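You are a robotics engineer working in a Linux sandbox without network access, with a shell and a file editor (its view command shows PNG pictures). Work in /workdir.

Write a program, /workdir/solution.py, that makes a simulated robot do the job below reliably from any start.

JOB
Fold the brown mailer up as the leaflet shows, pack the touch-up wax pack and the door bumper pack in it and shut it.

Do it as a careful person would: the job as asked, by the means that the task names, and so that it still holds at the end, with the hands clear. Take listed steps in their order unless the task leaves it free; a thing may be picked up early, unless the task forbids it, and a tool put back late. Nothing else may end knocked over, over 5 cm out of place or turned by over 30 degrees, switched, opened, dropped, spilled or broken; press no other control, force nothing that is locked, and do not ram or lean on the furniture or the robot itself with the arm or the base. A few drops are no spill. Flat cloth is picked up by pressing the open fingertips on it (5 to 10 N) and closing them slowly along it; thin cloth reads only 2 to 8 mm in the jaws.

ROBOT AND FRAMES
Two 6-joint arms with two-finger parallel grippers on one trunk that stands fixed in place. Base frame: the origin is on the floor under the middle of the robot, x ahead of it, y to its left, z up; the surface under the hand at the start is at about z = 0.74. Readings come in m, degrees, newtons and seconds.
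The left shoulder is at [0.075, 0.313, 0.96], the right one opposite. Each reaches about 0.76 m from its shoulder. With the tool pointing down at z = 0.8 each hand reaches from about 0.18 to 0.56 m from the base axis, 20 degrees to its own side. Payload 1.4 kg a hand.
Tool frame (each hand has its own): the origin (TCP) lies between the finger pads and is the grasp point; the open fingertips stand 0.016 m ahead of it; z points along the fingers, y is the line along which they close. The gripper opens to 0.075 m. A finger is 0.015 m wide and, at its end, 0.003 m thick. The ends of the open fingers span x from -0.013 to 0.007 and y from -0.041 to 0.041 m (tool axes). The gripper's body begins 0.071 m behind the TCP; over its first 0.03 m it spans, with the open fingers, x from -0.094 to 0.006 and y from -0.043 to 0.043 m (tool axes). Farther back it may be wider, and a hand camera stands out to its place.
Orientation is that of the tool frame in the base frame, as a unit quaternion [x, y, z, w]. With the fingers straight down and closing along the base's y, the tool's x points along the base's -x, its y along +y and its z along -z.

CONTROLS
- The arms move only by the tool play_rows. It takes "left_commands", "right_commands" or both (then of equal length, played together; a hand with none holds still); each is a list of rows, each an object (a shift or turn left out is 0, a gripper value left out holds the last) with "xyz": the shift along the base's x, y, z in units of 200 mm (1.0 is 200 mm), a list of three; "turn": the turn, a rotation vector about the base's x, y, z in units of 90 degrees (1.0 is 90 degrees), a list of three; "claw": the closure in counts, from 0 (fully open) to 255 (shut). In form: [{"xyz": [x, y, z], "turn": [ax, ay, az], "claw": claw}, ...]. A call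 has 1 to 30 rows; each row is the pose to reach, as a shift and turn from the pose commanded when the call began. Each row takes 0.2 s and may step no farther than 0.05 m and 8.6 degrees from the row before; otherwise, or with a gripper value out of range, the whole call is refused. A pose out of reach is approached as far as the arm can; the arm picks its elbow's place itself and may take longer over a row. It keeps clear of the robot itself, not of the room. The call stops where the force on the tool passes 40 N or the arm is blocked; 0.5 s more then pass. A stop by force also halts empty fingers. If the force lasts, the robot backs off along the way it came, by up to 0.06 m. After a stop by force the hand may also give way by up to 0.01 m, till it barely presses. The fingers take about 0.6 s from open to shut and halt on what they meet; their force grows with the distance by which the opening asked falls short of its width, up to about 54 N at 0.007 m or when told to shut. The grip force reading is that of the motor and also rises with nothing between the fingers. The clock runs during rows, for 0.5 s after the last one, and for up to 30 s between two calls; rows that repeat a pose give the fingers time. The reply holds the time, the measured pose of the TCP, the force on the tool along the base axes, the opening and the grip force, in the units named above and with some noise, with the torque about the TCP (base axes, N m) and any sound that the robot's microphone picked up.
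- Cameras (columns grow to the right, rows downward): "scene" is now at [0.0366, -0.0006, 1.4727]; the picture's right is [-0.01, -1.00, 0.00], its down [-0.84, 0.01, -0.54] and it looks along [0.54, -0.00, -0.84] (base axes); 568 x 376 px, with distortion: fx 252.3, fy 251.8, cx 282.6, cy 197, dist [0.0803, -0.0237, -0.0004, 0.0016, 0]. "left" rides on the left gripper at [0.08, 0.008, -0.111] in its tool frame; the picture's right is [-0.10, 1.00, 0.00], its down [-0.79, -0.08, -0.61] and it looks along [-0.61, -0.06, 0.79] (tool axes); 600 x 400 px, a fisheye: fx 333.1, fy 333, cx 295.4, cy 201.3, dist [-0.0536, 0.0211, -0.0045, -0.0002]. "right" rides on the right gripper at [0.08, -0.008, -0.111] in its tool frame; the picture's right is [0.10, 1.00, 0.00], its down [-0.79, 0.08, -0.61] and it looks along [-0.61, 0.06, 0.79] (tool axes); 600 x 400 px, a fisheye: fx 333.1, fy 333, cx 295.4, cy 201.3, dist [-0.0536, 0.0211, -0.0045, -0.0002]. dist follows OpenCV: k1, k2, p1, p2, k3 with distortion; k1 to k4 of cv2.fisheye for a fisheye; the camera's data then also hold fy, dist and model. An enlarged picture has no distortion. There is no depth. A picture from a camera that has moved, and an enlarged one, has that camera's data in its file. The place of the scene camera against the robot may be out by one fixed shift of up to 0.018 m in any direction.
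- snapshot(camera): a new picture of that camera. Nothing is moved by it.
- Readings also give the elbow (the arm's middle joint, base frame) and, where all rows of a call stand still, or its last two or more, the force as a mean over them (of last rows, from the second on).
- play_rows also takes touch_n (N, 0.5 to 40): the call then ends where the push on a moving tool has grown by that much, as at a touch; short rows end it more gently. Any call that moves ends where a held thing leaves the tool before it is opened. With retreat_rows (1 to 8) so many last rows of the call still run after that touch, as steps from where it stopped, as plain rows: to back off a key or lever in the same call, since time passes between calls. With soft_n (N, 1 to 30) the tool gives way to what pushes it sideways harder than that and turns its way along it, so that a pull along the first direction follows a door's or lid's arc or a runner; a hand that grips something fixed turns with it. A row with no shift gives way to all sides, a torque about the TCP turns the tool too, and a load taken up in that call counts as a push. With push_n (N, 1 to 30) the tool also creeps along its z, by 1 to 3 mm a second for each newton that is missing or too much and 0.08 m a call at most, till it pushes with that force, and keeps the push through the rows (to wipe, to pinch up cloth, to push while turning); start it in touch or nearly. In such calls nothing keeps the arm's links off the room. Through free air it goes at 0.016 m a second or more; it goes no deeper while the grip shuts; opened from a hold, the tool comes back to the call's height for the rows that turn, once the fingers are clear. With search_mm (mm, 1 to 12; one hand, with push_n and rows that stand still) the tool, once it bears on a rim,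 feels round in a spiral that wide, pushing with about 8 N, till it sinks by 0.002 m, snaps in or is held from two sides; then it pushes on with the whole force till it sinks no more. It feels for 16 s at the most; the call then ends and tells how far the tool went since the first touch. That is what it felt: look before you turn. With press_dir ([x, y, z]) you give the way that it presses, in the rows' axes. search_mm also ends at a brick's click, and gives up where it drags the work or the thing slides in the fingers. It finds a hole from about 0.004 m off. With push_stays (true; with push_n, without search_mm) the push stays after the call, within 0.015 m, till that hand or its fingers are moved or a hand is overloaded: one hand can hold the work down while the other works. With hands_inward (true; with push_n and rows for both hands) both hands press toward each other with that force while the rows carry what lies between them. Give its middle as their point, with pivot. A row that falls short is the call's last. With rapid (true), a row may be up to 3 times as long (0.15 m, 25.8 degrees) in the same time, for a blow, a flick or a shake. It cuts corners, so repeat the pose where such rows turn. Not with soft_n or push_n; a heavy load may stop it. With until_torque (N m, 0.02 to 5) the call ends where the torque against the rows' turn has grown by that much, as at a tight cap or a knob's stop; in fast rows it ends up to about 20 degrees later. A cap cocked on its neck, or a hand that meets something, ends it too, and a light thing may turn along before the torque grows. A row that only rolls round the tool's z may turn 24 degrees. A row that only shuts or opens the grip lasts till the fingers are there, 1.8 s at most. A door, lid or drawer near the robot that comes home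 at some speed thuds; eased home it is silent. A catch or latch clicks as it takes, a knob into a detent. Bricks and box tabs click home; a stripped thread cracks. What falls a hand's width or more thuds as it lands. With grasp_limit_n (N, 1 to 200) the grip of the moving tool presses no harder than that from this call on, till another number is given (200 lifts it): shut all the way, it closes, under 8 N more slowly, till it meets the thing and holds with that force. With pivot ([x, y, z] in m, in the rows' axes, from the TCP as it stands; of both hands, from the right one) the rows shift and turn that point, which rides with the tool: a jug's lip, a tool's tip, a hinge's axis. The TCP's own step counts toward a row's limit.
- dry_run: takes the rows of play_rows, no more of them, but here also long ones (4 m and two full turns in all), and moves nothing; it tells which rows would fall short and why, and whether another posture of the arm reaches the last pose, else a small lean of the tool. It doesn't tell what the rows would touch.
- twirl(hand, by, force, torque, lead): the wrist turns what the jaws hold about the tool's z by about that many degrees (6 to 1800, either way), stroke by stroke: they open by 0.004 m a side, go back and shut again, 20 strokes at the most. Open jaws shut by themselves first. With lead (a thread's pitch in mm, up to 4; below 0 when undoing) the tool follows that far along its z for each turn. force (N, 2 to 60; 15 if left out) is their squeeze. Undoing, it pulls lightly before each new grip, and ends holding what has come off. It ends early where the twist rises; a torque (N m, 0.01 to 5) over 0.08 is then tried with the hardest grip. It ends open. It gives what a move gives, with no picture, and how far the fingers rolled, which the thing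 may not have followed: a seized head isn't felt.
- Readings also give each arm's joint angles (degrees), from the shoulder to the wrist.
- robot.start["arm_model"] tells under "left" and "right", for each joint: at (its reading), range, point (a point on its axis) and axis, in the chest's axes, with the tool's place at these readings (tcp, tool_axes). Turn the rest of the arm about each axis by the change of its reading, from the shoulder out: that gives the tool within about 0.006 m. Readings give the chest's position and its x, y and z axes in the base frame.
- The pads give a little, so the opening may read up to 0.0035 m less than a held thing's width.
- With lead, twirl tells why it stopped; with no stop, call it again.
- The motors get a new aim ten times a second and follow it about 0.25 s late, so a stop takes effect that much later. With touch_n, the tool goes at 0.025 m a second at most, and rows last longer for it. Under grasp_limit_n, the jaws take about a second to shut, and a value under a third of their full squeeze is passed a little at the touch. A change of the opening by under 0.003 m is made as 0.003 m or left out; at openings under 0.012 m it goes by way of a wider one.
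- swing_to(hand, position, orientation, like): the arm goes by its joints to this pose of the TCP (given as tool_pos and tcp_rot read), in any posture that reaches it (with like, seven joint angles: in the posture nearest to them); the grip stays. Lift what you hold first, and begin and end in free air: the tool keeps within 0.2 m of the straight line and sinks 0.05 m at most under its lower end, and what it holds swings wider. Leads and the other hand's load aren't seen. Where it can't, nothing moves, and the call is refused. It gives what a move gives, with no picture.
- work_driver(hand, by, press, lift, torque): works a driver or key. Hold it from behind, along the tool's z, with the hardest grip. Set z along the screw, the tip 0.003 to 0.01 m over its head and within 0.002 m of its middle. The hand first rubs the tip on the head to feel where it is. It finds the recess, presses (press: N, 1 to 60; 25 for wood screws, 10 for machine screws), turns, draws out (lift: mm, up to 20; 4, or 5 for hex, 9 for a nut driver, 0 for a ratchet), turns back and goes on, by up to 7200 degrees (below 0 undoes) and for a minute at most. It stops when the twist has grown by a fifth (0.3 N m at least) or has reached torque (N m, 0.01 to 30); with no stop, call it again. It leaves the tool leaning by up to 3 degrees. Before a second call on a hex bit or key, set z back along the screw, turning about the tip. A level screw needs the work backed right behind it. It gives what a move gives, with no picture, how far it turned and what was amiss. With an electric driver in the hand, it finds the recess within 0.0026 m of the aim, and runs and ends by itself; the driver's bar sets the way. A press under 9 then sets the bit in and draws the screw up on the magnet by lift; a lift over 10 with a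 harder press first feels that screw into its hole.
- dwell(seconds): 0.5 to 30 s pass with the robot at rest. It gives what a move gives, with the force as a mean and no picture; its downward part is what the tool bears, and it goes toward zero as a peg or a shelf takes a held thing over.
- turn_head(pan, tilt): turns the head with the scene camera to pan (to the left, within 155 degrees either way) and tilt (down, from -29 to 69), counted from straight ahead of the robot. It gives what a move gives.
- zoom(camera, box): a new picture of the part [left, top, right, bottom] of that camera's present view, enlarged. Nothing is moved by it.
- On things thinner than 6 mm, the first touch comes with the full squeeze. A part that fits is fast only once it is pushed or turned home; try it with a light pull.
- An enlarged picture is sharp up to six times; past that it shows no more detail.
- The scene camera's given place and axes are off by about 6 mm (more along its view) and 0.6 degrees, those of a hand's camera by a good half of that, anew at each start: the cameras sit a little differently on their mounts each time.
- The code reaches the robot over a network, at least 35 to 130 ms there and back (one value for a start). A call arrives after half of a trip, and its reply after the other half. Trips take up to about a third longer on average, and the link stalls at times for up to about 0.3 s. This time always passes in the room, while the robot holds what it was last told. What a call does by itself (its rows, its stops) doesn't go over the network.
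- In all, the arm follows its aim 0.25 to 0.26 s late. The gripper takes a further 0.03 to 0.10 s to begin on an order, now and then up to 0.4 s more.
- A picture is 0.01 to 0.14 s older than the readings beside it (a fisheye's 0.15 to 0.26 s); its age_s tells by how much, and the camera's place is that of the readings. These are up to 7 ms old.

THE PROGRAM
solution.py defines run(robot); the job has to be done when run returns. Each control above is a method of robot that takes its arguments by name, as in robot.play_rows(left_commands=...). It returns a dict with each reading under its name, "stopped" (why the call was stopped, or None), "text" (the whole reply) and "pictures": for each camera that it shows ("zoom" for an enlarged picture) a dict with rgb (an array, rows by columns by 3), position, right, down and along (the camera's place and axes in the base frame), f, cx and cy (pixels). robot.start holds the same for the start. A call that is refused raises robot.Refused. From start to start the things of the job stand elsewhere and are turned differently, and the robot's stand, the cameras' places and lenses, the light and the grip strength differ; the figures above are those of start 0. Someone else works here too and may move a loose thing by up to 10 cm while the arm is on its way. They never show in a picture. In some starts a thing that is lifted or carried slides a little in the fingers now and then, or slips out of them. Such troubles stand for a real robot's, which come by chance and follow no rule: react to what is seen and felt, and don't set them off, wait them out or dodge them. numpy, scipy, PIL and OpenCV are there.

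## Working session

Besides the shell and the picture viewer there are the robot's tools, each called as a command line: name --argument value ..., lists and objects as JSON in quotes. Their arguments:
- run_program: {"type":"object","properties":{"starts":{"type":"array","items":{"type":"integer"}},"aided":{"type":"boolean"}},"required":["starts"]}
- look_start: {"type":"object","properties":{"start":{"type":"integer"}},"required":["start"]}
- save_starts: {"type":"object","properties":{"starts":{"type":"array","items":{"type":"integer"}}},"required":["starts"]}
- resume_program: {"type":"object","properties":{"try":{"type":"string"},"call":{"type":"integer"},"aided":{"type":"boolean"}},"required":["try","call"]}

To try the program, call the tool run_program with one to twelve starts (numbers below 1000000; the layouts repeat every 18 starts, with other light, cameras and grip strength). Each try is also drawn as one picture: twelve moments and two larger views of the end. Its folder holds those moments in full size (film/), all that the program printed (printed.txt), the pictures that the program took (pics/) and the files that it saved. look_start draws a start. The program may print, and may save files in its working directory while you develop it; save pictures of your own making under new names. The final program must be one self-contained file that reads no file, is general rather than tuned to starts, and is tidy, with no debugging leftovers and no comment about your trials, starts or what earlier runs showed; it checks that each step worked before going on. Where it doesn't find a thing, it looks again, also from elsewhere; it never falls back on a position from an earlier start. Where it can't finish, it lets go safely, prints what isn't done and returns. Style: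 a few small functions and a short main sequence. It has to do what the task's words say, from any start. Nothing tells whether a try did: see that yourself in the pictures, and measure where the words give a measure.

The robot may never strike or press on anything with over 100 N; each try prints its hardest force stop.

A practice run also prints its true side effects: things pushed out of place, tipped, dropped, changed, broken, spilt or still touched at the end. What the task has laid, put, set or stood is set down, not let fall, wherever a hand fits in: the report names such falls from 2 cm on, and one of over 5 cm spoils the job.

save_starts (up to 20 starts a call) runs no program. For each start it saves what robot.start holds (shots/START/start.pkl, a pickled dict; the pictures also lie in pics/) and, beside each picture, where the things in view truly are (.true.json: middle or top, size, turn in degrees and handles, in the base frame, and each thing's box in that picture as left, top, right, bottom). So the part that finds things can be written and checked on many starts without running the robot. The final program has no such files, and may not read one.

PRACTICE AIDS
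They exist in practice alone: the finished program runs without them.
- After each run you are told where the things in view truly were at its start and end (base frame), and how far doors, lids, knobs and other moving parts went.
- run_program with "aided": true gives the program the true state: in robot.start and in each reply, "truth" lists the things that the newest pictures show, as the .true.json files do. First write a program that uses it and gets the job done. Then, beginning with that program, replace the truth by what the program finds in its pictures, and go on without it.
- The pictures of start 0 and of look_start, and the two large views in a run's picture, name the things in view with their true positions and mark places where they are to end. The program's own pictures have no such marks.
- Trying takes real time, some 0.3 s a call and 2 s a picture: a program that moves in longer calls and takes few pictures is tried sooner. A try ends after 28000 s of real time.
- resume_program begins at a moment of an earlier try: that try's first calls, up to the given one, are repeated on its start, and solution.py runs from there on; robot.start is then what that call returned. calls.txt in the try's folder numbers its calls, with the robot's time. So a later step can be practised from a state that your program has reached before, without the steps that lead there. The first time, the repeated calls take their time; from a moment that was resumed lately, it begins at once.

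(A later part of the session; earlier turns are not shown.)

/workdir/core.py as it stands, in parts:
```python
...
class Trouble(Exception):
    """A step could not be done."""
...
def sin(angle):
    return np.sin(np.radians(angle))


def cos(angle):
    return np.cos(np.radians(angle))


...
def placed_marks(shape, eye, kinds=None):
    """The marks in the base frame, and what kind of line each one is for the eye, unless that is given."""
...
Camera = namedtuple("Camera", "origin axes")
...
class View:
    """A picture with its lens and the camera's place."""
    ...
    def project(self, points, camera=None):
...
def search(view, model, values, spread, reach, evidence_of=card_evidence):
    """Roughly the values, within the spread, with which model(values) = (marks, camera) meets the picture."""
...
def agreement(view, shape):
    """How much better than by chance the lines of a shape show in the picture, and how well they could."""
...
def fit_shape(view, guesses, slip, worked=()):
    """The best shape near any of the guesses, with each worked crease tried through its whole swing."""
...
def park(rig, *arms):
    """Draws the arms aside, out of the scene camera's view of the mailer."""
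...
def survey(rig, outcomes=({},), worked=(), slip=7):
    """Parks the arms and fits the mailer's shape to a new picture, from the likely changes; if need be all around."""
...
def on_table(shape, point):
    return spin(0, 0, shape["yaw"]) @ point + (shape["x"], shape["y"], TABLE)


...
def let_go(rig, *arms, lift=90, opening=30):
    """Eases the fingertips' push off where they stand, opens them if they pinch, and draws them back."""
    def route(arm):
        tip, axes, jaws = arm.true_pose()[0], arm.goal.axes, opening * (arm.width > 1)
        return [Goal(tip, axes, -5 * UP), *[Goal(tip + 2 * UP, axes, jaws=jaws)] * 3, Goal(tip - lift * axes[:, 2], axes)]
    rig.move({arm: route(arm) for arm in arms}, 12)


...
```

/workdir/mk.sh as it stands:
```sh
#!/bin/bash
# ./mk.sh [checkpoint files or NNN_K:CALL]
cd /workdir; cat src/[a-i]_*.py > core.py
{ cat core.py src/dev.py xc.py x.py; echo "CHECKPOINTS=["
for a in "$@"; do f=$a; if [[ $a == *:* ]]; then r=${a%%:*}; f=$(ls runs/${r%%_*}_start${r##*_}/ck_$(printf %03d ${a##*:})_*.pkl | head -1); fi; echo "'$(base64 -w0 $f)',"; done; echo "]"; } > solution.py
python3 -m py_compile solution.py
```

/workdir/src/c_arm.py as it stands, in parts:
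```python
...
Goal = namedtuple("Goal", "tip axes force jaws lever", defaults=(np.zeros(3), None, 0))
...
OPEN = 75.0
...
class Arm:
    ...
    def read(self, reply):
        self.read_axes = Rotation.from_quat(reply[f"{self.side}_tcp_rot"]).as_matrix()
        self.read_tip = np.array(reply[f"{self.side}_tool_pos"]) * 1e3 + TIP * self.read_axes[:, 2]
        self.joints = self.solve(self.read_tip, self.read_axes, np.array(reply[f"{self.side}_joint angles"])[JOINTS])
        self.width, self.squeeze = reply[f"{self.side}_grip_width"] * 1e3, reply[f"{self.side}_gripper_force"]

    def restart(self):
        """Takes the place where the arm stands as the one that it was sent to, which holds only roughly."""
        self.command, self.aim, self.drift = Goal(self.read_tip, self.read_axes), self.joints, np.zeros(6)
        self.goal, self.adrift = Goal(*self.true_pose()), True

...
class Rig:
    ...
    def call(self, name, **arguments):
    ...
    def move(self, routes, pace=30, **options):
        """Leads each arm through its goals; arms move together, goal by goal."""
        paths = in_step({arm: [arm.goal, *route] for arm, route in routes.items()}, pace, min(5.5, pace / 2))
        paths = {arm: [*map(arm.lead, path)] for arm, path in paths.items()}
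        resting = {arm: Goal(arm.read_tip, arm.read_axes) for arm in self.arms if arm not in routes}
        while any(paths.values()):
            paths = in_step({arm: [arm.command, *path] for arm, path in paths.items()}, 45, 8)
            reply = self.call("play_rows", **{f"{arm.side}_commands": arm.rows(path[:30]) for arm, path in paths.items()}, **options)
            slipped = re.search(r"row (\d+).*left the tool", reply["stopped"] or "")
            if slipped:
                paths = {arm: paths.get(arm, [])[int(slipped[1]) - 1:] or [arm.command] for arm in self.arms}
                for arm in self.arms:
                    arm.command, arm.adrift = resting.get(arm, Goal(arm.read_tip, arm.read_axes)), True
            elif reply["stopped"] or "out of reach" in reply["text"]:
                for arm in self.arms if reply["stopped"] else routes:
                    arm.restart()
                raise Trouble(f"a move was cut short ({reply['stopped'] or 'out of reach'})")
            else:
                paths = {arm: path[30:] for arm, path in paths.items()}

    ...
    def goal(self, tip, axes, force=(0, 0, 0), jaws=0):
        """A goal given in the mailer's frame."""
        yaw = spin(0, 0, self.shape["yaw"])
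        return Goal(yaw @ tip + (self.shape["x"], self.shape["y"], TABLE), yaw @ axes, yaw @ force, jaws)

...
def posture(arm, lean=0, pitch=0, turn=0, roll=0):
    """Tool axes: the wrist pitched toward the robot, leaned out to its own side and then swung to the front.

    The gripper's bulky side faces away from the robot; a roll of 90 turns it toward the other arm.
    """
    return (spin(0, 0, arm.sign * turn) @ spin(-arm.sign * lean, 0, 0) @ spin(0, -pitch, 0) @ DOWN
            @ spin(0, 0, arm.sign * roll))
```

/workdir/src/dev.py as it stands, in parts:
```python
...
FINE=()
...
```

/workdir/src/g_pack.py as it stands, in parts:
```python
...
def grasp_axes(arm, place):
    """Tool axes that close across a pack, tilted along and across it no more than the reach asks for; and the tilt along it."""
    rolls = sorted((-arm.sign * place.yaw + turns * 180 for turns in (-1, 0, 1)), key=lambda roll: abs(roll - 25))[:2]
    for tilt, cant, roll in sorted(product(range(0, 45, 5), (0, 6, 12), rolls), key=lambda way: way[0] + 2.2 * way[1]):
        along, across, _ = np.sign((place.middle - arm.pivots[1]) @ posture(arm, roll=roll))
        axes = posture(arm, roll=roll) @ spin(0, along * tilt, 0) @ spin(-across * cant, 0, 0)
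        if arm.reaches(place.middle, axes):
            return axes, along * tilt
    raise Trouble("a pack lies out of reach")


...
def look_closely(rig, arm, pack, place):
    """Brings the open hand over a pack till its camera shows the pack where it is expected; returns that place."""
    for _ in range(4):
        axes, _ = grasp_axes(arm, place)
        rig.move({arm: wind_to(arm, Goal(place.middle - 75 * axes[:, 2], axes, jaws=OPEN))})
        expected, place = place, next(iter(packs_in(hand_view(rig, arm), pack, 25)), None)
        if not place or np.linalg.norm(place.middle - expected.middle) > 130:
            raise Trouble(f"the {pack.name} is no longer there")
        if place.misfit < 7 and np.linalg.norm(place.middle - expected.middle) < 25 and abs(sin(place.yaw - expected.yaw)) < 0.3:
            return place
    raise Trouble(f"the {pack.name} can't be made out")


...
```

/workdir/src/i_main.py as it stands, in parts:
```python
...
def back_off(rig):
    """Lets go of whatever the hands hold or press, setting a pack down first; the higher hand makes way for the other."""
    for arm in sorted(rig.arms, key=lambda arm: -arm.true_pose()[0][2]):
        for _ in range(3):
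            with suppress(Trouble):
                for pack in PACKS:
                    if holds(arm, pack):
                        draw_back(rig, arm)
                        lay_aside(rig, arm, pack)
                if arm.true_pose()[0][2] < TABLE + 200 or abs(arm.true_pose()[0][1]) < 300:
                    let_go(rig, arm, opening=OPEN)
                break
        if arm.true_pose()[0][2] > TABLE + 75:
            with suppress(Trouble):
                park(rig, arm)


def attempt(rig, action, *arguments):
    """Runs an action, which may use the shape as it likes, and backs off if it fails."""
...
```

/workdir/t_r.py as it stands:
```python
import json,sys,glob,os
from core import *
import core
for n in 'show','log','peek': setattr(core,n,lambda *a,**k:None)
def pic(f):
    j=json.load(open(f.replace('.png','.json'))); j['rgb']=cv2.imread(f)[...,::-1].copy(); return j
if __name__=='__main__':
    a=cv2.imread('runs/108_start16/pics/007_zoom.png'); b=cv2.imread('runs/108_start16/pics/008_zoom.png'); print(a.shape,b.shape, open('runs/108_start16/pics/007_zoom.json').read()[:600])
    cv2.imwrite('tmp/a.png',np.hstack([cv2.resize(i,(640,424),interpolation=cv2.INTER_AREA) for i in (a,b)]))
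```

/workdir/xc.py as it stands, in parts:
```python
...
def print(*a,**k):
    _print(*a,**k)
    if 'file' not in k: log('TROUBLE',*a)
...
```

resume_program --try "109_start27" --call 100

```text
start 27: the program ran to its end; ended at 188 s after 4 calls; force stops 0; side effects: care box is still touched; picture: runs/112_start27/film.png
truly, at the start (base frame, m): brown mailer middle [0.27, 0.034, 0.741], turned -112.0 degrees; touch-up wax pack middle [0.375, 0.379, 0.749], turned -15.0 degrees; brown mailer inside top [0.274, 0.033, 0.743], turned -112.0 degrees; door bumper pack middle [0.352, -0.286, 0.749], turned 44.0 degrees; brown mailer right back ear middle [0.307, -0.105, 0.741], turned to 0.0 degrees (shut 90.0, open 0.0); brown mailer left wall top middle [0.331, 0.182, 0.741], turned to 0.0 degrees (shut 90.0, open 0.0); brown mailer left inner wall middle [0.344, 0.214, 0.741], turned to 0.0 degrees (shut 90.0, open 0.0); brown mailer left outer wall middle [0.318, 0.15, 0.741], turned to -0.0 degrees (shut 90.0, open 0.0); brown mailer back wall middle [0.352, 0.001, 0.741], turned to -0.0 degrees (shut 90.0, open 0.0); brown mailer left back ear middle [0.394, 0.108, 0.741], turned to 0.0 degrees (shut 90.0, open 0.0); brown mailer right lid wing middle [0.392, -0.13, 0.741], turned to 0.0 degrees (shut 90.0, open 0.0); brown mailer right outer wall middle [0.223, -0.082, 0.741], turned to -0.0 degrees (shut 90.0, open 0.0); brown mailer right wall top middle [0.21, -0.114, 0.741], turned to 0.0 degrees (shut 90.0, open 0.0); brown mailer lid middle [0.432, -0.032, 0.741], turned to -0.0 degrees (shut 90.0, open 0.0); brown mailer left front ear middle [0.234, 0.173, 0.741], turned to -0.0 degrees (shut 90.0, open 0.0); brown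 mailer right inner wall middle [0.197, -0.146, 0.741], turned to 0.0 degrees (shut 90.0, open 0.0)
truly, at the end (base frame, m): brown mailer middle [0.297, -0.004, 0.741], turned -95.0 degrees; touch-up wax pack middle [0.375, 0.379, 0.749], turned -15.0 degrees; brown mailer inside top [0.301, -0.004, 0.743], turned -95.0 degrees; door bumper pack middle [0.362, -0.383, 0.749], turned -4.0 degrees; brown mailer left outer wall middle [0.308, 0.121, 0.742], turned to 0.6 degrees (shut 90.0, open 0.0); brown mailer left front ear middle [0.22, 0.118, 0.742], turned to 0.6 degrees (shut 90.0, open 0.0); brown mailer left wall top middle [0.311, 0.156, 0.742], turned to -0.0 degrees (shut 90.0, open 0.0); brown mailer front wall middle [0.209, 0.004, 0.742], turned to 0.0 degrees (shut 90.0, open 0.0); brown mailer left back ear middle [0.389, 0.104, 0.757], turned to 0.0 degrees (shut 90.0, open 0.0); brown mailer right back ear middle [0.369, -0.125, 0.757], turned to 0.0 degrees (shut 90.0, open 0.0); brown mailer right outer wall middle [0.286, -0.128, 0.742], turned to 0.0 degrees (shut 90.0, open 0.0); brown mailer back wall middle [0.38, -0.011, 0.758], turned to 31.2 degrees (shut 90.0, open 0.0); brown mailer left inner wall middle [0.314, 0.19, 0.743], turned to 0.0 degrees (shut 90.0, open 0.0); brown mailer right wall top middle [0.283, -0.163, 0.742], turned to -0.0 degrees (shut 90.0, open 0.0); brown mailer right lid wing middle [0.439, -0.119, 0.813], turned to 30.8 degrees (shut 90.0, open 0.0); brown mailer right inner wall middle [0.28, -0.197, 0.742], turned to -0.0 degrees (shut 90.0, open 0.0)
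truly, parts that move: brown mailer right back ear turns from 90 (shut) to 0 (open) degrees: 0 at the start, 0 to 0 on the way, 0 at the end; brown mailer left wall top turns from 90 (shut) to 0 (open) degrees: 0 at the start, 0 to 0 on the way, -0 at the end; brown mailer left inner wall turns from 90 (shut) to 0 (open) degrees: 0 at the start, 0 to 0 on the way, 0 at the end; brown mailer left outer wall turns from 90 (shut) to 0 (open) degrees: -0 at the start, -0 to 0.7 on the way, 0.6 at the end; brown mailer back wall turns from 90 (shut) to 0 (open) degrees: -0 at the start, -0 to 77.9 on the way, 31.2 at the end; brown mailer left back ear turns from 90 (shut) to 0 (open) degrees: 0 at the start, 0 to 0 on the way, 0 at the end; brown mailer right lid wing turns from 90 (shut) to 0 (open) degrees: 0 at the start, 0 to 58 on the way, 30.8 at the end; brown mailer right outer wall turns from 90 (shut) to 0 (open) degrees: -0 at the start, -0 to -0 on the way, 0 at the end
time: 184.5
left_tool_pos: [0.2824, 0.0576, 0.765]
left_tcp_ [37.8, -8.5, 0.0, 159.6, -23.9, 98.6, 9.3] 0, 159.6, -23.9, 98.6, 9.3]
right_elbow: [0.045, -0.3119, 1.221]
right hand out of reach, approached as far as the arm can: row 2 (row 2: the arm would meet the robot's body; short by 0.005 m and 2.0 degrees)
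right joints allow a turn about the tool's z of: [0.0, -130.0]
chest position: [-0.0002, -0.0001, 0.9599]
chest axes: [[1.0, 0.0, 0.0003], [0.0, 1.0, 0.0001], [-0.0003, -0.0001, 1.0]]
head pan, tilt: [0.1, 62.0]
R [{'xyz': [0, 0, -0.02]}] None [] 0.0035
R [{'claw': 150}] None [] 0.0308
R [{'xyz': [0, 0, 0.01]}] None [] 0.0308
R [{'xyz': [0.05, 0, 0]}] None [] 0.0305
```

```bash
cd /workdir; python3 - <<'E'
import cv2,numpy as np,glob
fs=['runs/109_start22/pics/%s_zoom.png'%n for n in (387,398,433,440,465,540)]
im=[cv2.resize(cv2.imread(f),(568,376),interpolation=cv2.INTER_AREA) for f in fs]
cv2.imwrite('tmp/a.png',np.vstack([np.hstack(im[:3]),np.hstack(im[3:])]))
E
grep -E "zoom" runs/109_start22/calls.txt | awk '$1>230{printf "%s ",$1}'; ls runs/109_start22/pics | grep png | tail -22 | tr '\n' ' '
```

```text
242 261 286 326 327 328 335 336 337 344 345 346 379 386 410 434 458 482 182_zoom.png 208_zoom.png 216_zoom.png 251_zoom.png 286_zoom.png 306_zoom.png 333_zoom.png 376_zoom.png 377_zoom.png 378_zoom.png 386_zoom.png 387_zoom.png 388_zoom.png 395_zoom.png 397_zoom.png 398_zoom.png 433_zoom.png 440_zoom.png 465_zoom.png 490_zoom.png 515_zoom.png 540_zoom.png 
```

View /workdir/tmp/a.png

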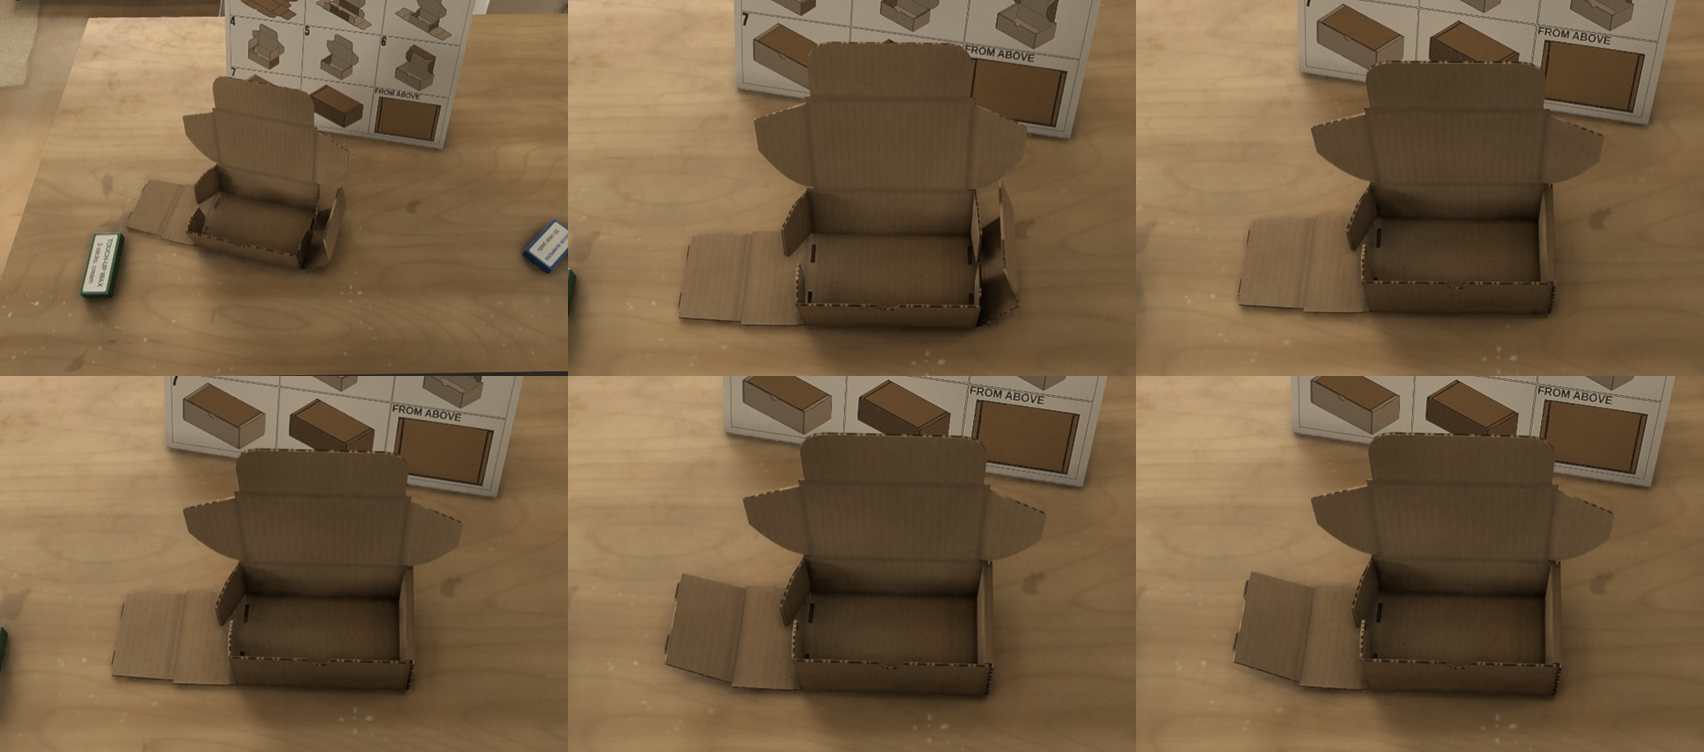

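```bash
cd /workdir; python3 - <<'E'
def sub(p,a,b):
    s=open(p).read(); assert s.count(a)==1,(p,a,s.count(a)); open(p,'w').write(s.replace(a,b))
p='src/g_pack.py'
sub(p,'''    rolls = sorted((-arm.sign * place.yaw + turns * 180 for turns in (-1, 0, 1)), key=lambda roll: abs(roll - 25))[:2]
    for tilt, cant, roll in sorted(product(range(0, 45, 5), (0, 6, 12), rolls), key=lambda way: way[0] + 2.2 * way[1]):
''','''    def effort(tilt, cant, roll):
        return tilt + 2.2 * cant + 9 * (posture(arm, roll=roll)[:, 1] @ arm.goal.axes[:, 1] < 0)
    ways = product(range(0, 45, 5), (0, 6, 12), (-arm.sign * place.yaw, 180 - arm.sign * place.yaw))
    for tilt, cant, roll in sorted(ways, key=lambda way: effort(*way)):
''')
sub(p,'''        if place.misfit < 7 and np.linalg.norm(place.middle - expected.middle) < 25 and abs(sin(place.yaw - expected.yaw)) < 0.3:
            return place''','''        lined_up = grasp_axes(arm, place)[0][:, 1] @ axes[:, 1] > cos(18)
        if lined_up and place.misfit < 7 and np.linalg.norm(place.middle - expected.middle) < 25:
            return place''')
p='src/c_arm.py'
sub(p,'''            slipped = re.search(r"row (\\d+).*left the tool", reply["stopped"] or "")
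            if slipped:
                paths = {arm: paths.get(arm, [])[int(slipped[1]) - 1:] or [arm.command] for arm in self.arms}
                for arm in self.arms:
                    arm.command, arm.adrift = resting.get(arm, Goal(arm.read_tip, arm.read_axes)), True
            elif reply["stopped"] or "out of reach" in reply["text"]:
                for arm in self.arms if reply["stopped"] else routes:
                    arm.restart()
                raise Trouble(f"a move was cut short ({reply['stopped'] or 'out of reach'})")
            else:
                paths = {arm: path[30:] for arm, path in paths.items()}
''','''            slipped = re.search(r"row (\\d+).*left the tool", reply["stopped"] or "")
            short = re.search(r"(\\w+) hand out of reach.*?row (\\d+).*short by ([\\d.]+) m and ([\\d.]+) deg", reply["text"])
            if slipped:
                paths = {arm: paths.get(arm, [])[int(slipped[1]) - 1:] or [arm.command] for arm in self.arms}
                for arm in self.arms:
                    arm.command, arm.adrift = resting.get(arm, Goal(arm.read_tip, arm.read_axes)), True
            elif short and not reply["stopped"] and float(short[3]) < 0.016 and float(short[4]) < 8:
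                for arm, path in paths.items():
                    arm.command, paths[arm] = path[int(short[2]) - 1], path[int(short[2]):]
                    if arm.side == short[1]:
                        arm.command, arm.adrift = Goal(arm.read_tip, arm.read_axes), True
            elif reply["stopped"] or "out of reach" in reply["text"]:
                for arm in self.arms if reply["stopped"] else routes:
                    arm.restart()
                raise Trouble(f"a move was cut short ({reply['stopped'] or 'out of reach'})")
            else:
                paths = {arm: path[30:] for arm, path in paths.items()}
''')
sub(p,'''"""Leads each arm through its goals; arms move together, goal by goal."""''','''"""Leads the arms through their goals together; it goes on after a slip or a row that falls just short."""''')
p='src/i_main.py'
sub(p,'''                    let_go(rig, arm, opening=OPEN)
                break
''','''                    let_go(rig, arm, opening=OPEN)
                break
        else:
            rig.call("play_rows", **{f"{arm.side}_commands": [{"claw": 0}]})
''')
E
grep -rhoE "(left|right) hand out of reach[^]]*" runs/*/log.txt | sed -E 's/[0-9.]+/N/g' | sort | uniq -c | sort -rn | head -8
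cat > x.py <<'E'
STOP='none'; PEEK={'raise_side':('pry','push_along','hold')}; FINE=('F','B','rt','ri','ro','lt','li','lo')
def experiment(rig):
    for a in rig.arms: a.read(rig.robot.start); a.restart()
    rig.call('dwell',seconds=0.5); park(rig)
    rig.shape.update(x=410,y=0,yaw=-3); survey(rig,slip=12)
    attempt(rig,raise_side,rig.left); survey(rig,[{'left outer wall':46,'left wall top':8},{'left wall top':20},{}],['left outer wall','left wall top'])
E
./mk.sh 110_22:315; diff <(head -50 runs/109_start22/calls.txt) <(head -50 runs/110_start22/calls.txt) | wc -l;  sed -n '/315_raise/,/339_roll/p' runs/110_start22/log.txt | cut -c1-150
```

```text
     40 left hand out of reach, approached as far as the arm can: row N (row N: joint N at its end (N is at the shoulder); short by N m and N degrees)'
     24 right hand out of reach, approached as far as the arm can: row N (row N: joint N at its end (N is at the shoulder); short by N m and N degrees)'
     21 right hand out of reach, approached as far as the arm can: row N (row N: the arm would meet the robot's body; short by N m and N degrees)"
     18 right hand out of reach, approached as far as the arm can: row N (row N: joint N, N at its end (N is at the shoulder); short by N m and N degrees)'
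     10 left hand out of reach, approached as far as the arm can: row N (row N: the arm would meet the other arm; short by N m and N degrees)'
      8 right hand out of reach, approached as far as the arm can: row N (row N: the arm would meet the other arm; short by N m and N degrees)'
      2 left hand out of reach, approached as far as the arm can: row N (row N: the arm would meet the robot's body; short by N m and N degrees)"
96
== 315_raise_side_l
316 hold:835 r tip -19.8 -26.9 109.6 err -2.8 -1.9 -0.4 rot -0.2 0.3 0.0 F -5 -5 0 w 0.0 g44
317 hold:836 r tip -18.3 -25.1 14.2 err -1.3 -0.1 0.2 rot 0.0 -0.0 -0.2 F -2 -1 2 w 0.0 g44
318 hold:837 r tip -19.8 -28.1 3.4 err -2.8 -3.1 0.6 rot -0.6 0.3 -0.2 F 0 -0 22 w 0.0 g45
319 pry:868 l tip -2.3 217.4 74.4 err -2.3 1.3 0.9 rot 0.0 -0.0 -0.1 F -5 0 -0 w 40.2 g0
320 pry:869 l tip -4.6 216.4 5.1 err -4.6 0.3 5.6 rot 0.1 0.8 -0.0 F -1 1 11 w 40.2 g0
321 pry:871 l tip -1.9 201.0 6.1 err -1.9 -3.1 1.0 rot -0.6 0.4 -0.2 F -7 6 6 w 40.6 g2
322 pry:874 l tip -2.2 197.8 27.6 err -2.2 0.7 0.6 rot 0.2 0.5 -0.2 F -1 7 -2 w 41.0 g3
323 pry:874 l tip -2.6 195.7 34.3 err -2.6 2.3 -0.9 rot 0.3 0.4 -0.0 F -1 7 -2 w 41.0 g3
324 pry:874 l tip -2.4 192.1 41.8 err -2.4 3.4 -1.0 rot 0.6 0.5 0.1 F -1 6 -1 w 41.0 g2
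325 pry:874 l tip -2.7 188.0 46.2 err -2.7 5.1 -3.5 rot 0.8 0.7 -0.4 F -0 6 -1 w 40.6 g3
327 pry:878 l tip -1.6 203.2 5.7 err -1.6 -0.9 0.6 rot 0.3 0.3 -0.2 F -4 3 4 w 40.6 g0
328 push_along:901 l tip 0.5 206.2 19.7 err -2.2 5.3 -0.5 rot 0.9 0.5 0.2 F -1 0 -2 w 25.7 g1
329 push_along:901 l tip 2.4 186.1 56.4 err -0.4 -0.3 2.2 rot 0.1 -0.0 -0.4 F 2 2 -3 w 25.7 g0
330 push_along:901 l tip 1.2 162.6 84.2 err 1.2 -0.4 0.7 rot -0.2 -0.5 0.1 F 3 2 -3 w 25.7 g0
331 push_along:901 l tip 0.4 136.0 103.3 err 0.4 -1.3 0.7 rot -0.7 0.0 -0.2 F -0 3 -2 w 25.7 g1
332 push_along:901 l tip -1.0 108.0 113.3 err -1.0 -0.5 -0.2 rot -0.6 0.2 -0.1 F 0 2 -1 w 25.7 g0
333 push_along:901 l tip -0.9 77.5 115.9 err -0.9 -1.2 -0.2 rot -0.3 -0.0 -0.4 F -5 2 1 w 25.7 g1
335 overbend:914 l tip 1.8 137.9 103.1 err 1.8 0.6 0.5 rot 0.3 -0.1 -0.0 F 1 -2 2 w 25.7 g0
335 overbend:914 r tip -19.7 -28.2 3.2 err -2.7 -3.2 0.4 rot -0.8 0.2 -0.2 F -1 -2 23 w 0.0 g44
336 draw_back:919 l tip -14.4 177.6 169.4 err -0.5 0.8 -1.4 rot 0.2 0.2 -0.0 F -2 -1 -2 w 25.7 g0
337 let_go:830 r tip -48.9 -43.0 85.7 err -1.4 -1.4 -2.0 rot -0.1 0.1 -0.1 F 3 0 -1 w 0.0 g44
339 SV 410 1 -3 d(-1 -1 -0.2) F=91. B=88 lfe=89. rfe=87. lbe=86 rbe=86 lo=46. lt=13/9 li=0/4 ro=90. rt=80/91 ri=100/88 rw=10. ag 0.16
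== 339_roll_side_l
```

resume_program --try "109_start22" --call 386 --aided true

```text
start 22: the program ran to its end; ended at 991 s after 47 calls; force stops 0; side effects: none; picture: runs/113_start22/film.png
truly, at the start (base frame, m): brown mailer middle [0.346, 0.018, 0.741], turned -85.0 degrees; touch-up wax pack middle [0.447, 0.283, 0.749], turned -163.0 degrees; brown mailer inside top [0.35, 0.018, 0.743], turned -85.0 degrees; door bumper pack middle [0.393, -0.366, 0.749], turned 134.0 degrees; brown mailer right front ear middle [0.27, -0.104, 0.741], turned to -0.0 degrees (shut 90.0, open 0.0); brown mailer right wall top middle [0.36, -0.141, 0.741], turned to 0.0 degrees (shut 90.0, open 0.0); brown mailer right outer wall middle [0.357, -0.106, 0.741], turned to -0.0 degrees (shut 90.0, open 0.0); brown mailer right inner wall middle [0.363, -0.175, 0.741], turned to 0.0 degrees (shut 90.0, open 0.0); brown mailer right back ear middle [0.442, -0.089, 0.741], turned to 0.0 degrees (shut 90.0, open 0.0); brown mailer front wall middle [0.259, 0.011, 0.741], turned to 0.0 degrees (shut 90.0, open 0.0); brown mailer back wall middle [0.434, 0.026, 0.741], turned to -0.0 degrees (shut 90.0, open 0.0); brown mailer right lid wing middle [0.529, -0.072, 0.741], turned to 0.0 degrees (shut 90.0, open 0.0); black bar pull middle [0.481, 0.7, 0.825], turned -95.0 degrees; cabinet hinge carton middle [0.32, 0.78, 0.832], turned 180.0 degrees; brown mailer left front ear middle [0.25, 0.125, 0.741], turned to -0.0 degrees (shut 90.0, open 0.0); brown mailer left inner wall middle [0.33, 0.212, 0.741], turned to 0.0 degrees (shut 90.0, open 0.0)
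truly, at the end (base frame, m): brown mailer middle [0.412, 0.003, 0.741], turned -93.0 degrees; touch-up wax pack middle [0.371, 0.373, 0.749], turned -180.0 degrees; brown mailer inside top [0.416, 0.003, 0.743], turned -93.0 degrees; door bumper pack middle [0.393, -0.366, 0.749], turned 134.0 degrees; brown mailer left inner wall middle [0.421, 0.191, 0.765], turned to 3.6 degrees (shut 90.0, open 0.0); brown mailer left wall top middle [0.419, 0.162, 0.747], turned to 23.2 degrees (shut 90.0, open 0.0); black bar pull middle [0.481, 0.7, 0.825], turned -95.0 degrees; brown mailer right lid wing middle [0.465, -0.105, 0.86], turned to 8.9 degrees (shut 90.0, open 0.0); cabinet hinge carton middle [0.32, 0.78, 0.832], turned 180.0 degrees; brown mailer right wall top middle [0.407, -0.087, 0.805], turned to 80.5 degrees (shut 90.0, open 0.0); brown mailer right front ear middle [0.376, -0.086, 0.771], turned to 89.5 degrees (shut 90.0, open 0.0); brown mailer left lid wing middle [0.478, 0.105, 0.86], turned to 0.1 degrees (shut 90.0, open 0.0); brown mailer left front ear middle [0.385, 0.096, 0.771], turned to 84.7 degrees (shut 90.0, open 0.0); brown mailer left outer wall middle [0.418, 0.128, 0.744], turned to 3.8 degrees (shut 90.0, open 0.0); brown mailer right outer wall middle [0.407, -0.091, 0.773], turned to 89.6 degrees (shut 90.0, open 0.0); brown mailer right inner wall middle [0.408, -0.084, 0.775], turned to 98.7 degrees (shut 90.0, open 0.0)
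truly, parts that move: brown mailer right front ear turns from 90 (shut) to 0 (open) degrees: -0 at the start, -10.8 to 147.3 on the way, 89.5 at the end; brown mailer right wall top turns from 90 (shut) to 0 (open) degrees: 0 at the start, -0.1 to 80.6 on the way, 80.5 at the end; brown mailer right outer wall turns from 90 (shut) to 0 (open) degrees: -0 at the start, -0.7 to 102.9 on the way, 89.6 at the end; brown mailer right inner wall turns from 90 (shut) to 0 (open) degrees: 0 at the start, -0.5 to 118.5 on the way, 98.7 at the end; brown mailer right back ear turns from 90 (shut) to 0 (open) degrees: 0 at the start, -7.9 to 145.7 on the way, 89.5 at the end; brown mailer front wall turns from 90 (shut) to 0 (open) degrees: 0 at the start, 0 to 140.1 on the way, 90.6 at the end; brown mailer back wall turns from 90 (shut) to 0 (open) degrees: -0 at the start, -0 to 139.9 on the way, 87.8 at the end; brown mailer right lid wing turns from 90 (shut) to 0 (open) degrees: 0 at the start, -0.8 to 57 on the way, 8.9 at the end
```

```bash
cd /workdir; grep -vE "park" runs/113_start22/log.txt | cut -c1-170; ls runs/113_start22/pics | grep png | tr '\n' ' '
```

```text
time gap 215.8 True
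321 SV 418 1 -3 d(+2 +0 +0.4) F=91. B=88 lfe=90/85 rfe=87. lbe=87 rbe=86 ro=90. rt=80. ri=100. L=-1 rw=10. ag 0.14
== 321_raise_side_l
322 hold:841 r tip -17.3 -24.2 109.3 err -0.3 0.8 -0.7 rot -0.1 0.2 -0.0 F -6 -5 0 w 0.0 g45
323 hold TRUE 412 3 -3  F=90.6 B=88.1 lfe=85 rfe=90 rbe=90 ro=89.6 rt=80.5 ri=98.7 rw=9
324 hold:842 r tip -18.2 -25.0 14.6 err -1.2 -0.0 0.6 rot -0.2 0.1 -0.2 F -0 -1 2 w 0.0 g44
325 hold TRUE 412 3 -3  F=90.6 B=88.1 lfe=85 rfe=90 lbe=64 rbe=90 ro=89.6 rt=80.5 ri=98.7 rw=9
326 hold:843 r tip -21.8 -28.5 2.5 err -4.8 -3.5 -0.3 rot -0.9 0.3 -0.1 F 0 0 22 w 0.0 g44
327 hold TRUE 412 3 -3  F=90.6 B=88.1 lfe=85 rfe=90 lbe=64 rbe=90 ro=89.6 rt=80.5 ri=98.7 rw=9
328 pry:874 l tip 0.1 216.1 74.2 err 0.1 -0.0 0.7 rot 0.1 0.3 0.2 F -6 1 -0 w 39.8 g0
329 pry TRUE 412 3 -3  F=90.6 B=88.1 lfe=85 rfe=90 rbe=90 ro=89.6 rt=80.5 ri=98.7
330 pry:875 l tip -4.0 216.4 4.9 err -4.0 0.3 5.5 rot 0.0 0.8 0.3 F 2 2 11 w 39.8 g0
331 pry TRUE 412 3 -3  F=90.6 B=88.1 lfe=85 rfe=90 lbe=64 rbe=90 ro=89.6 rt=80.5 ri=98.7
332 pry:877 l tip -2.0 200.4 6.0 err -2.0 -3.7 1.0 rot -0.6 0.2 -0.4 F -2 5 4 w 40.2 g2
333 pry TRUE 412 3 -3  F=90.6 B=88.1 lfe=85 rfe=90 lbe=64 rbe=90 ro=89.6 rt=80.5 ri=98.7
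334 pry:880 l tip -2.2 197.2 27.0 err -2.2 0.6 0.2 rot -0.1 0.5 -0.3 F -1 6 -2 w 40.2 g3
335 pry TRUE 412 3 -3  F=90.6 B=88.1 lfe=85 rfe=90 lbe=64 rbe=90 lo=3.3 lt=6.5 li=6.2 ro=89.6 rt=80.5 ri=98.7
336 pry:880 l tip -2.3 194.7 34.0 err -2.3 1.7 -0.9 rot 0.0 0.4 -0.3 F -1 6 -1 w 40.2 g3
337 pry TRUE 412 3 -3  F=90.6 B=88.1 lfe=85 rfe=90 lbe=64 rbe=90 lo=3.3 lt=10.0 li=9.7 ro=89.6 rt=80.5 ri=98.7
338 pry:880 l tip -2.4 191.9 40.8 err -2.4 3.7 -1.6 rot 0.3 0.5 0.0 F -0 6 -0 w 40.2 g3
339 pry TRUE 412 3 -3  F=90.6 B=88.1 lfe=85 rfe=90 lbe=64 rbe=90 lo=3.5 lt=13.2 li=12.9 ro=89.6 rt=80.5 ri=98.7
340 pry:880 l tip -2.7 186.2 45.7 err -2.7 3.6 -3.5 rot 0.8 0.5 -0.0 F -1 6 0 w 40.2 g2
341 pry TRUE 412 3 -3  F=90.6 B=88.1 lfe=85 rfe=90 lbe=64 rbe=90 lt=22.8 li=16.5 ro=89.6 rt=80.5 ri=98.7
343 pry:884 l tip -2.2 209.6 5.0 err -2.2 5.5 0.1 rot 0.9 0.6 0.2 F -6 4 6 w 40.2 g2
344 pry TRUE 412 3 -3  F=90.6 B=88.1 lfe=85 rfe=90 lbe=64 rbe=90 lt=4.6 li=1.7 ro=89.6 rt=80.5 ri=98.7
345 push_along:907 l tip -0.9 204.6 18.9 err -3.7 3.8 -1.4 rot 0.9 0.9 0.1 F -2 0 -2 w 25.7 g0
346 push_along TRUE 412 3 -3  F=90.6 B=88.1 lfe=85 rfe=90 lbe=64 rbe=90 lo=1.2 lt=10.7 li=5.8 ro=89.6 rt=80.5 ri=98.7
347 push_along:907 l tip 2.2 187.1 55.7 err -0.6 0.7 1.6 rot -0.1 0.1 -0.3 F -4 0 -2 w 25.7 g1
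348 push_along TRUE 412 3 -3  F=90.6 B=88.1 lfe=85 rfe=90 lbe=64 rbe=90 lo=10.3 lt=21.1 li=14.0 ro=89.6 rt=80.5 ri=98.7
349 push_along:907 l tip 1.0 161.6 81.2 err 1.0 -1.3 -2.3 rot -0.4 -0.3 -0.1 F 2 3 -3 w 25.7 g1
350 push_along TRUE 412 3 -3  F=90.6 B=84.2 rfe=90 lbe=66 rbe=90 lo=20.0 lt=32.2 li=17.0 ro=89.6 rt=80.5 ri=98.7
351 push_along:907 l tip -1.7 133.3 101.4 err -1.7 -4.0 -1.2 rot -0.5 0.3 -0.4 F 1 1 -3 w 25.7 g0
352 push_along TRUE 412 3 -3  F=90.6 B=87.7 lfe=85 rfe=90 lbe=67 rbe=90 lt=23.2 li=3.6 ro=89.6 rt=80.5 ri=98.7
353 push_along:907 l tip -1.4 104.2 113.9 err -1.4 -4.2 0.3 rot -0.8 0.6 -0.6 F -4 1 -1 w 25.7 g0
354 push_along TRUE 412 3 -3  F=90.6 B=87.8 lfe=85 rfe=90 lbe=67 rbe=90 lo=3.7 li=3.6 ro=89.6 rt=80.5 ri=98.7
355 push_along:907 l tip -0.9 78.0 115.2 err -0.9 -0.7 -0.9 rot -0.1 -0.0 -0.2 F -4 1 -1 w 25.7 g0
356 push_along TRUE 412 3 -3  F=90.6 B=87.8 lfe=85 rfe=90 lbe=67 rbe=90 lo=3.7 ro=89.6 rt=80.5 ri=98.7
358 overbend:920 l tip -0.6 138.3 101.2 err -0.6 0.9 -1.5 rot 0.2 0.2 0.0 F 2 -1 3 w 25.7 g0
358 overbend:920 r tip -21.2 -28.4 2.6 err -4.2 -3.4 -0.2 rot -1.0 0.4 -0.0 F -0 -1 23 w 0.0 g44
359 draw_back:925 l tip -14.9 176.9 169.3 err -1.0 0.2 -1.6 rot 0.3 0.3 0.1 F -1 -1 -3 w 25.7 g0
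360 let_go:836 r tip -49.0 -43.1 84.9 err 0.0 -1.4 -2.2 rot 0.1 -0.0 0.1 F 4 2 -2 w 0.0 g44
362 SV 418 1 -3 d(+3 +0 +0.4) F=90. B=88 lfe=90/85 rfe=87. lbe=87 rbe=86 lo=5. lt=22. li=0/4 ro=90. rt=80. ri=100. rw=10. ag 0.16
441_zoom.png 447_zoom.png 449_zoom.png 451_zoom.png 453_zoom.png 455_zoom.png 457_zoom.png 459_zoom.png 462_zoom.png 464_zoom.png 466_zoom.png 468_zoom.png 471_zoom.png 473_zoom.png 475_zoom.png 477_zoom.png 479_zoom.png 481_zoom.png 483_zoom.png 489_zoom.png 
```

```bash
cd /workdir; sed -n '/210_fold_ears/,/261_raise/p' runs/110_start22/log.txt | grep -E "SV|==|push_along|enter" | cut -c1-150; echo; grep -h -A40 -E "== .*fold_ears" runs/10[78]_*/log.txt runs/110_*/log.txt | grep -E "SV" | grep -oE "(lfe|rfe|lbe|rbe)=[0-9]+(/[0-9]+)?" | awk -F'[=/]' '{t=($3==""?$2:$3); if (t<78||($2-t>8)||(t-$2>8)) printf "%s ",$0}'; python3 - <<'E'
import cv2,numpy as np
fs=['runs/109_start22/pics/%s_zoom.png'%n for n in (251,286,306)]
im=[cv2.resize(cv2.imread(f),(568,376),interpolation=cv2.INTER_AREA) for f in fs]
cv2.imwrite('tmp/a.png',np.hstack(im))
E
grep zoom runs/109_start22/calls.txt | awk '$1>140&&$1<300{printf "%s ",$1}'
```

```text
== 210_fold_ears_l
214 enter:924 l tip 74.9 180.1 43.7 err -2.7 -0.2 0.9 rot 0.2 0.3 0.2 F -3 -1 2 w 0.0 g43
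215 enter:925 l tip 78.2 129.3 12.6 err 0.6 0.4 0.8 rot 0.3 -0.4 0.2 F -6 0 3 w 0.0 g43
216 push_along:901 l tip 62.2 132.0 13.6 err -0.4 -0.4 -3.1 rot 0.2 -0.0 -0.2 F 6 0 -3 w 0.0 g43
217 push_along:901 l tip 48.5 128.2 19.6 err 0.9 -1.5 -2.0 rot 0.1 -1.3 -0.3 F 9 3 -4 w 0.0 g43
218 push_along:901 l tip 34.0 121.2 24.6 err -0.5 -0.1 -1.2 rot 0.1 -0.4 -0.1 F 6 4 -4 w 0.0 g43
219 push_along:901 l tip 23.8 108.2 25.8 err -1.6 -0.1 -2.9 rot -0.2 0.3 -0.2 F 3 3 -3 w 0.0 g43
220 push_along:901 l tip 18.7 93.8 27.3 err -2.9 -0.4 -2.6 rot -0.0 0.3 -0.3 F 3 2 -4 w 0.0 g43
221 push_along:901 l tip 20.6 78.9 28.3 err -2.1 -0.7 -1.3 rot -0.3 0.2 -0.3 F 3 1 -3 w 0.0 g43
222 push_along:901 l tip 28.5 66.4 27.8 err -0.0 0.2 0.1 rot -0.2 0.0 0.1 F -2 3 3 w 0.0 g43
223 push_along:901 l tip 36.7 58.8 24.0 err 0.6 1.2 -1.3 rot 0.4 -0.3 0.4 F -2 1 3 w 0.0 g43
227 enter:924 l tip -76.4 173.8 52.6 err -0.3 1.0 -0.0 rot -0.1 -0.2 0.1 F 5 1 -2 w 0.0 g43
228 enter:925 l tip -77.8 130.2 10.9 err -1.6 1.3 -0.7 rot 0.0 0.1 -0.0 F 0 2 2 w 0.0 g42
229 push_along:901 l tip -62.9 132.3 13.9 err -2.1 -0.1 -1.3 rot 0.1 0.3 -0.1 F -4 -1 2 w 0.0 g42
230 push_along:901 l tip -48.1 129.4 17.9 err -2.7 -0.3 -0.8 rot -0.2 0.5 -0.3 F -5 -1 2 w 0.0 g43
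231 push_along:901 l tip -35.5 120.4 22.5 err -3.5 -0.9 0.7 rot -0.4 0.3 -0.3 F -5 1 1 w 0.0 g43
232 push_along:901 l tip -19.4 102.8 28.0 err 3.3 -5.5 4.0 rot -1.1 -1.2 -0.4 F -7 2 3 w 0.0 g43
233 push_along:901 l tip -20.2 94.8 24.8 err -1.3 0.6 -0.0 rot -0.3 -0.1 0.0 F -3 2 2 w 0.0 g42
234 push_along:901 l tip -22.8 79.0 24.4 err -2.8 -0.6 -0.2 rot -0.3 0.2 -0.1 F 0 1 1 w 0.0 g43
235 push_along:901 l tip -29.2 65.9 22.3 err -3.2 -0.3 -0.9 rot -0.4 0.4 -0.0 F 6 0 -2 w 0.0 g43
236 push_along:901 l tip -35.2 59.1 19.9 err -1.5 1.5 -1.5 rot -0.0 0.1 0.3 F 4 1 -2 w 0.0 g43
242 SV 408 0 -3 d(-0 -1 +0.2) F=76. B=72. lfe=54/87 rfe=87. lbe=88 rbe=86. L=-2. rw=10. ag 0.16
== 242_fold_ears_l
246 enter:924 l tip -41.4 171.1 60.7 err -2.2 0.7 -0.7 rot 0.3 0.3 0.1 F -4 -0 1 w 0.0 g43
247 enter:925 l tip -41.3 127.0 20.0 err -2.2 0.5 -0.4 rot -0.5 0.1 0.1 F 0 1 1 w 0.0 g43
248 push_along:901 l tip -34.4 121.9 22.7 err -0.2 -1.0 1.0 rot -0.4 -0.2 0.1 F -3 1 1 w 0.0 g42
249 push_along:901 l tip -31.2 116.9 23.7 err -1.5 -1.7 0.9 rot -0.4 0.0 0.1 F -4 0 1 w 0.0 g43
250 push_along:901 l tip -24.9 111.2 24.4 err 1.1 -2.5 0.8 rot -0.6 -0.4 -0.1 F 2 1 -0 w 0.0 g43
251 push_along:901 l tip -23.9 108.1 23.6 err -0.9 -0.2 -0.8 rot -0.1 -0.2 -0.0 F -3 1 0 w 0.0 g43
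252 push_along:901 l tip -20.5 93.9 24.8 err -1.3 -0.3 -0.5 rot -0.1 -0.1 -0.1 F -3 1 2 w 0.0 g43
253 push_along:901 l tip -20.4 80.0 25.4 err -0.0 0.4 0.3 rot -0.2 -0.3 0.2 F -1 1 1 w 0.0 g43
254 push_along:901 l tip -28.2 67.6 22.8 err -1.9 1.3 -0.8 rot -0.0 0.2 0.1 F 4 1 -2 w 0.0 g43
255 push_along:901 l tip -36.1 58.6 19.7 err -2.1 1.0 -2.0 rot -0.3 0.1 0.3 F 6 2 -3 w 0.0 g43
261 SV 407 0 -4 d(+0 -0 -0.1) F=75. B=72. lfe=90. rfe=87. lbe=88 rbe=86. L=-2. rw=10. ag 0.15
== 261_raise_side_r

lfe=0 lbe=0 lfe=0 lfe=0 lbe=0 lfe=0 lfe=0 lfe=0 lbe=0 lfe=0 lfe=0 lfe=0 lfe=0 lfe=0 lbe=101/84 lbe=101/84 lfe=0 lfe=0 lfe=0 lfe=0 lbe=0 lfe=0 lfe=0 lbe=0 lbe=103/84 lbe=103/84 lfe=0 lfe=54/87 lfe=0 lbe=0 lfe=0 143 148 171 178 210 242 261 286 
```

View /workdir/tmp/a.png

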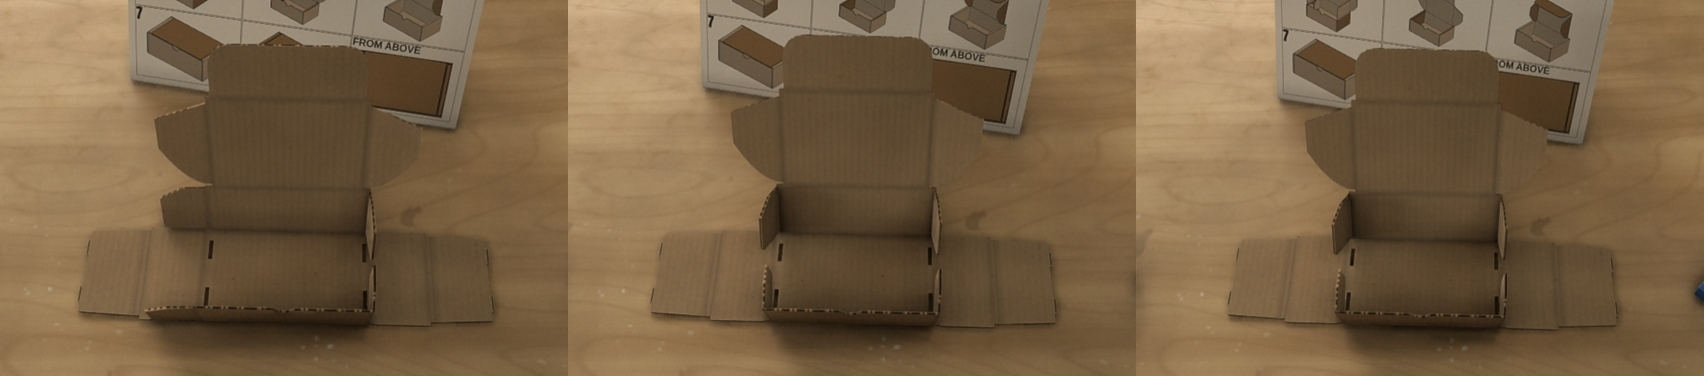

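```bash
cd /workdir; cat > t_k.py <<'E'
from t_r import *
import pickle
np.set_printoptions(precision=1,suppress=True,linewidth=220)
def load(f):
    d=pickle.load(open(f,'rb')); v=View(d['picture']); v.camera=Camera(*d['camera']); return d,v
def draw(v,shape,box=None,scale=2):
    im=v.picture['rgb'][...,::-1].copy(); im=cv2.convertScaleAbs(im,alpha=1.6); im=cv2.resize(im,None,fx=scale,fy=scale,interpolation=cv2.INTER_CUBIC)
    m=placed_marks(shape,v.camera.origin); cols=[(0,255,0),(255,0,0),(0,0,255),(0,255,255),(255,0,255)]
    for p,h,k in zip(m.points,m.halves,m.kinds):
        if k<5:
            a,b=(v.project(np.array([p-h*.8,p+h*.8]))+.5)*scale-.5; cv2.line(im,tuple(map(int,a*16)),tuple(map(int,b*16)),cols[k],1,cv2.LINE_AA,4)
    return im
def crop(v,shape,pt,half=130,scale=2,marks=True):
    c=(v.project(on_table(shape,np.array(pt,float)))*scale).astype(int)
    im=draw(v,shape,scale=scale) if marks else cv2.resize(cv2.convertScaleAbs(v.picture['rgb'][...,::-1].copy(),alpha=1.6),None,fx=scale,fy=scale,interpolation=cv2.INTER_CUBIC)
    im=cv2.copyMakeBorder(im,*[half]*4,cv2.BORDER_CONSTANT); return im[c[1]:c[1]+2*half,c[0]:c[0]+2*half]
if __name__=='__main__':
    d,v0=load('runs/110_start22/sv_242.pkl'); print(v0.colours.shape)
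    v=View(pic('runs/109_start22/pics/286_zoom.png')); v.camera=v0.camera
    ims=[]
    for view in v,v0:
        s=fit_shape(view,[{**d['before'],**o} for o in d['outcomes']],7,d['worked']); print({k:round(x) for k,x in s.items() if abs(x)>1})
        for n in d['worked']:
            sc=np.array([agreement(view,{**s,n:a})[0] for a in range(40,112,4)]); print(n,sc-sc.max())
        ims+=[crop(view,s,(0,90,40),190,marks=False),crop(view,s,(0,90,40),190)]
    cv2.imwrite('tmp/a.png',np.hstack(ims))
E
python3 t_k.py
```

```text
(377, 568, 3)
{'front wall': 76, 'back wall': 60, 'lid': -4, 'left front ear': 89, 'left back ear': 102, 'right front ear': 86, 'right back ear': 85, 'right lid wing': 10, 'x': 411, 'y': -1, 'yaw': -3}
left front ear [-0.7 -0.7 -0.7 -0.7 -0.7 -0.7 -0.7 -0.7 -0.7 -0.7 -0.6 -0.4  0.  -0.8 -0.5 -0.8 -1.5 -1.9]
left back ear [-0.8 -0.7 -0.7 -0.7 -0.7 -0.9 -0.7 -0.5 -0.1 -0.  -0.5 -1.1 -1.8 -2.2 -1.6 -0.4  0.  -1.7]
{'front wall': 76, 'back wall': 72, 'lid': -2, 'left front ear': 54, 'left back ear': 88, 'right front ear': 87, 'right back ear': 86, 'right lid wing': 10, 'x': 408, 'yaw': -3}
left front ear [-0.7 -0.4 -0.4 -0.4 -0.4 -0.4 -0.7 -0.7 -0.6 -0.7 -0.6 -0.4  0.  -0.7 -0.5 -0.8 -1.7 -1.4]
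left back ear [-1.4 -1.4 -1.4 -1.3 -0.9 -0.7 -0.9 -0.8 -0.7 -1.2 -1.4 -0.8 -0.3 -1.8 -1.7 -0.8  0.  -0.5]
```

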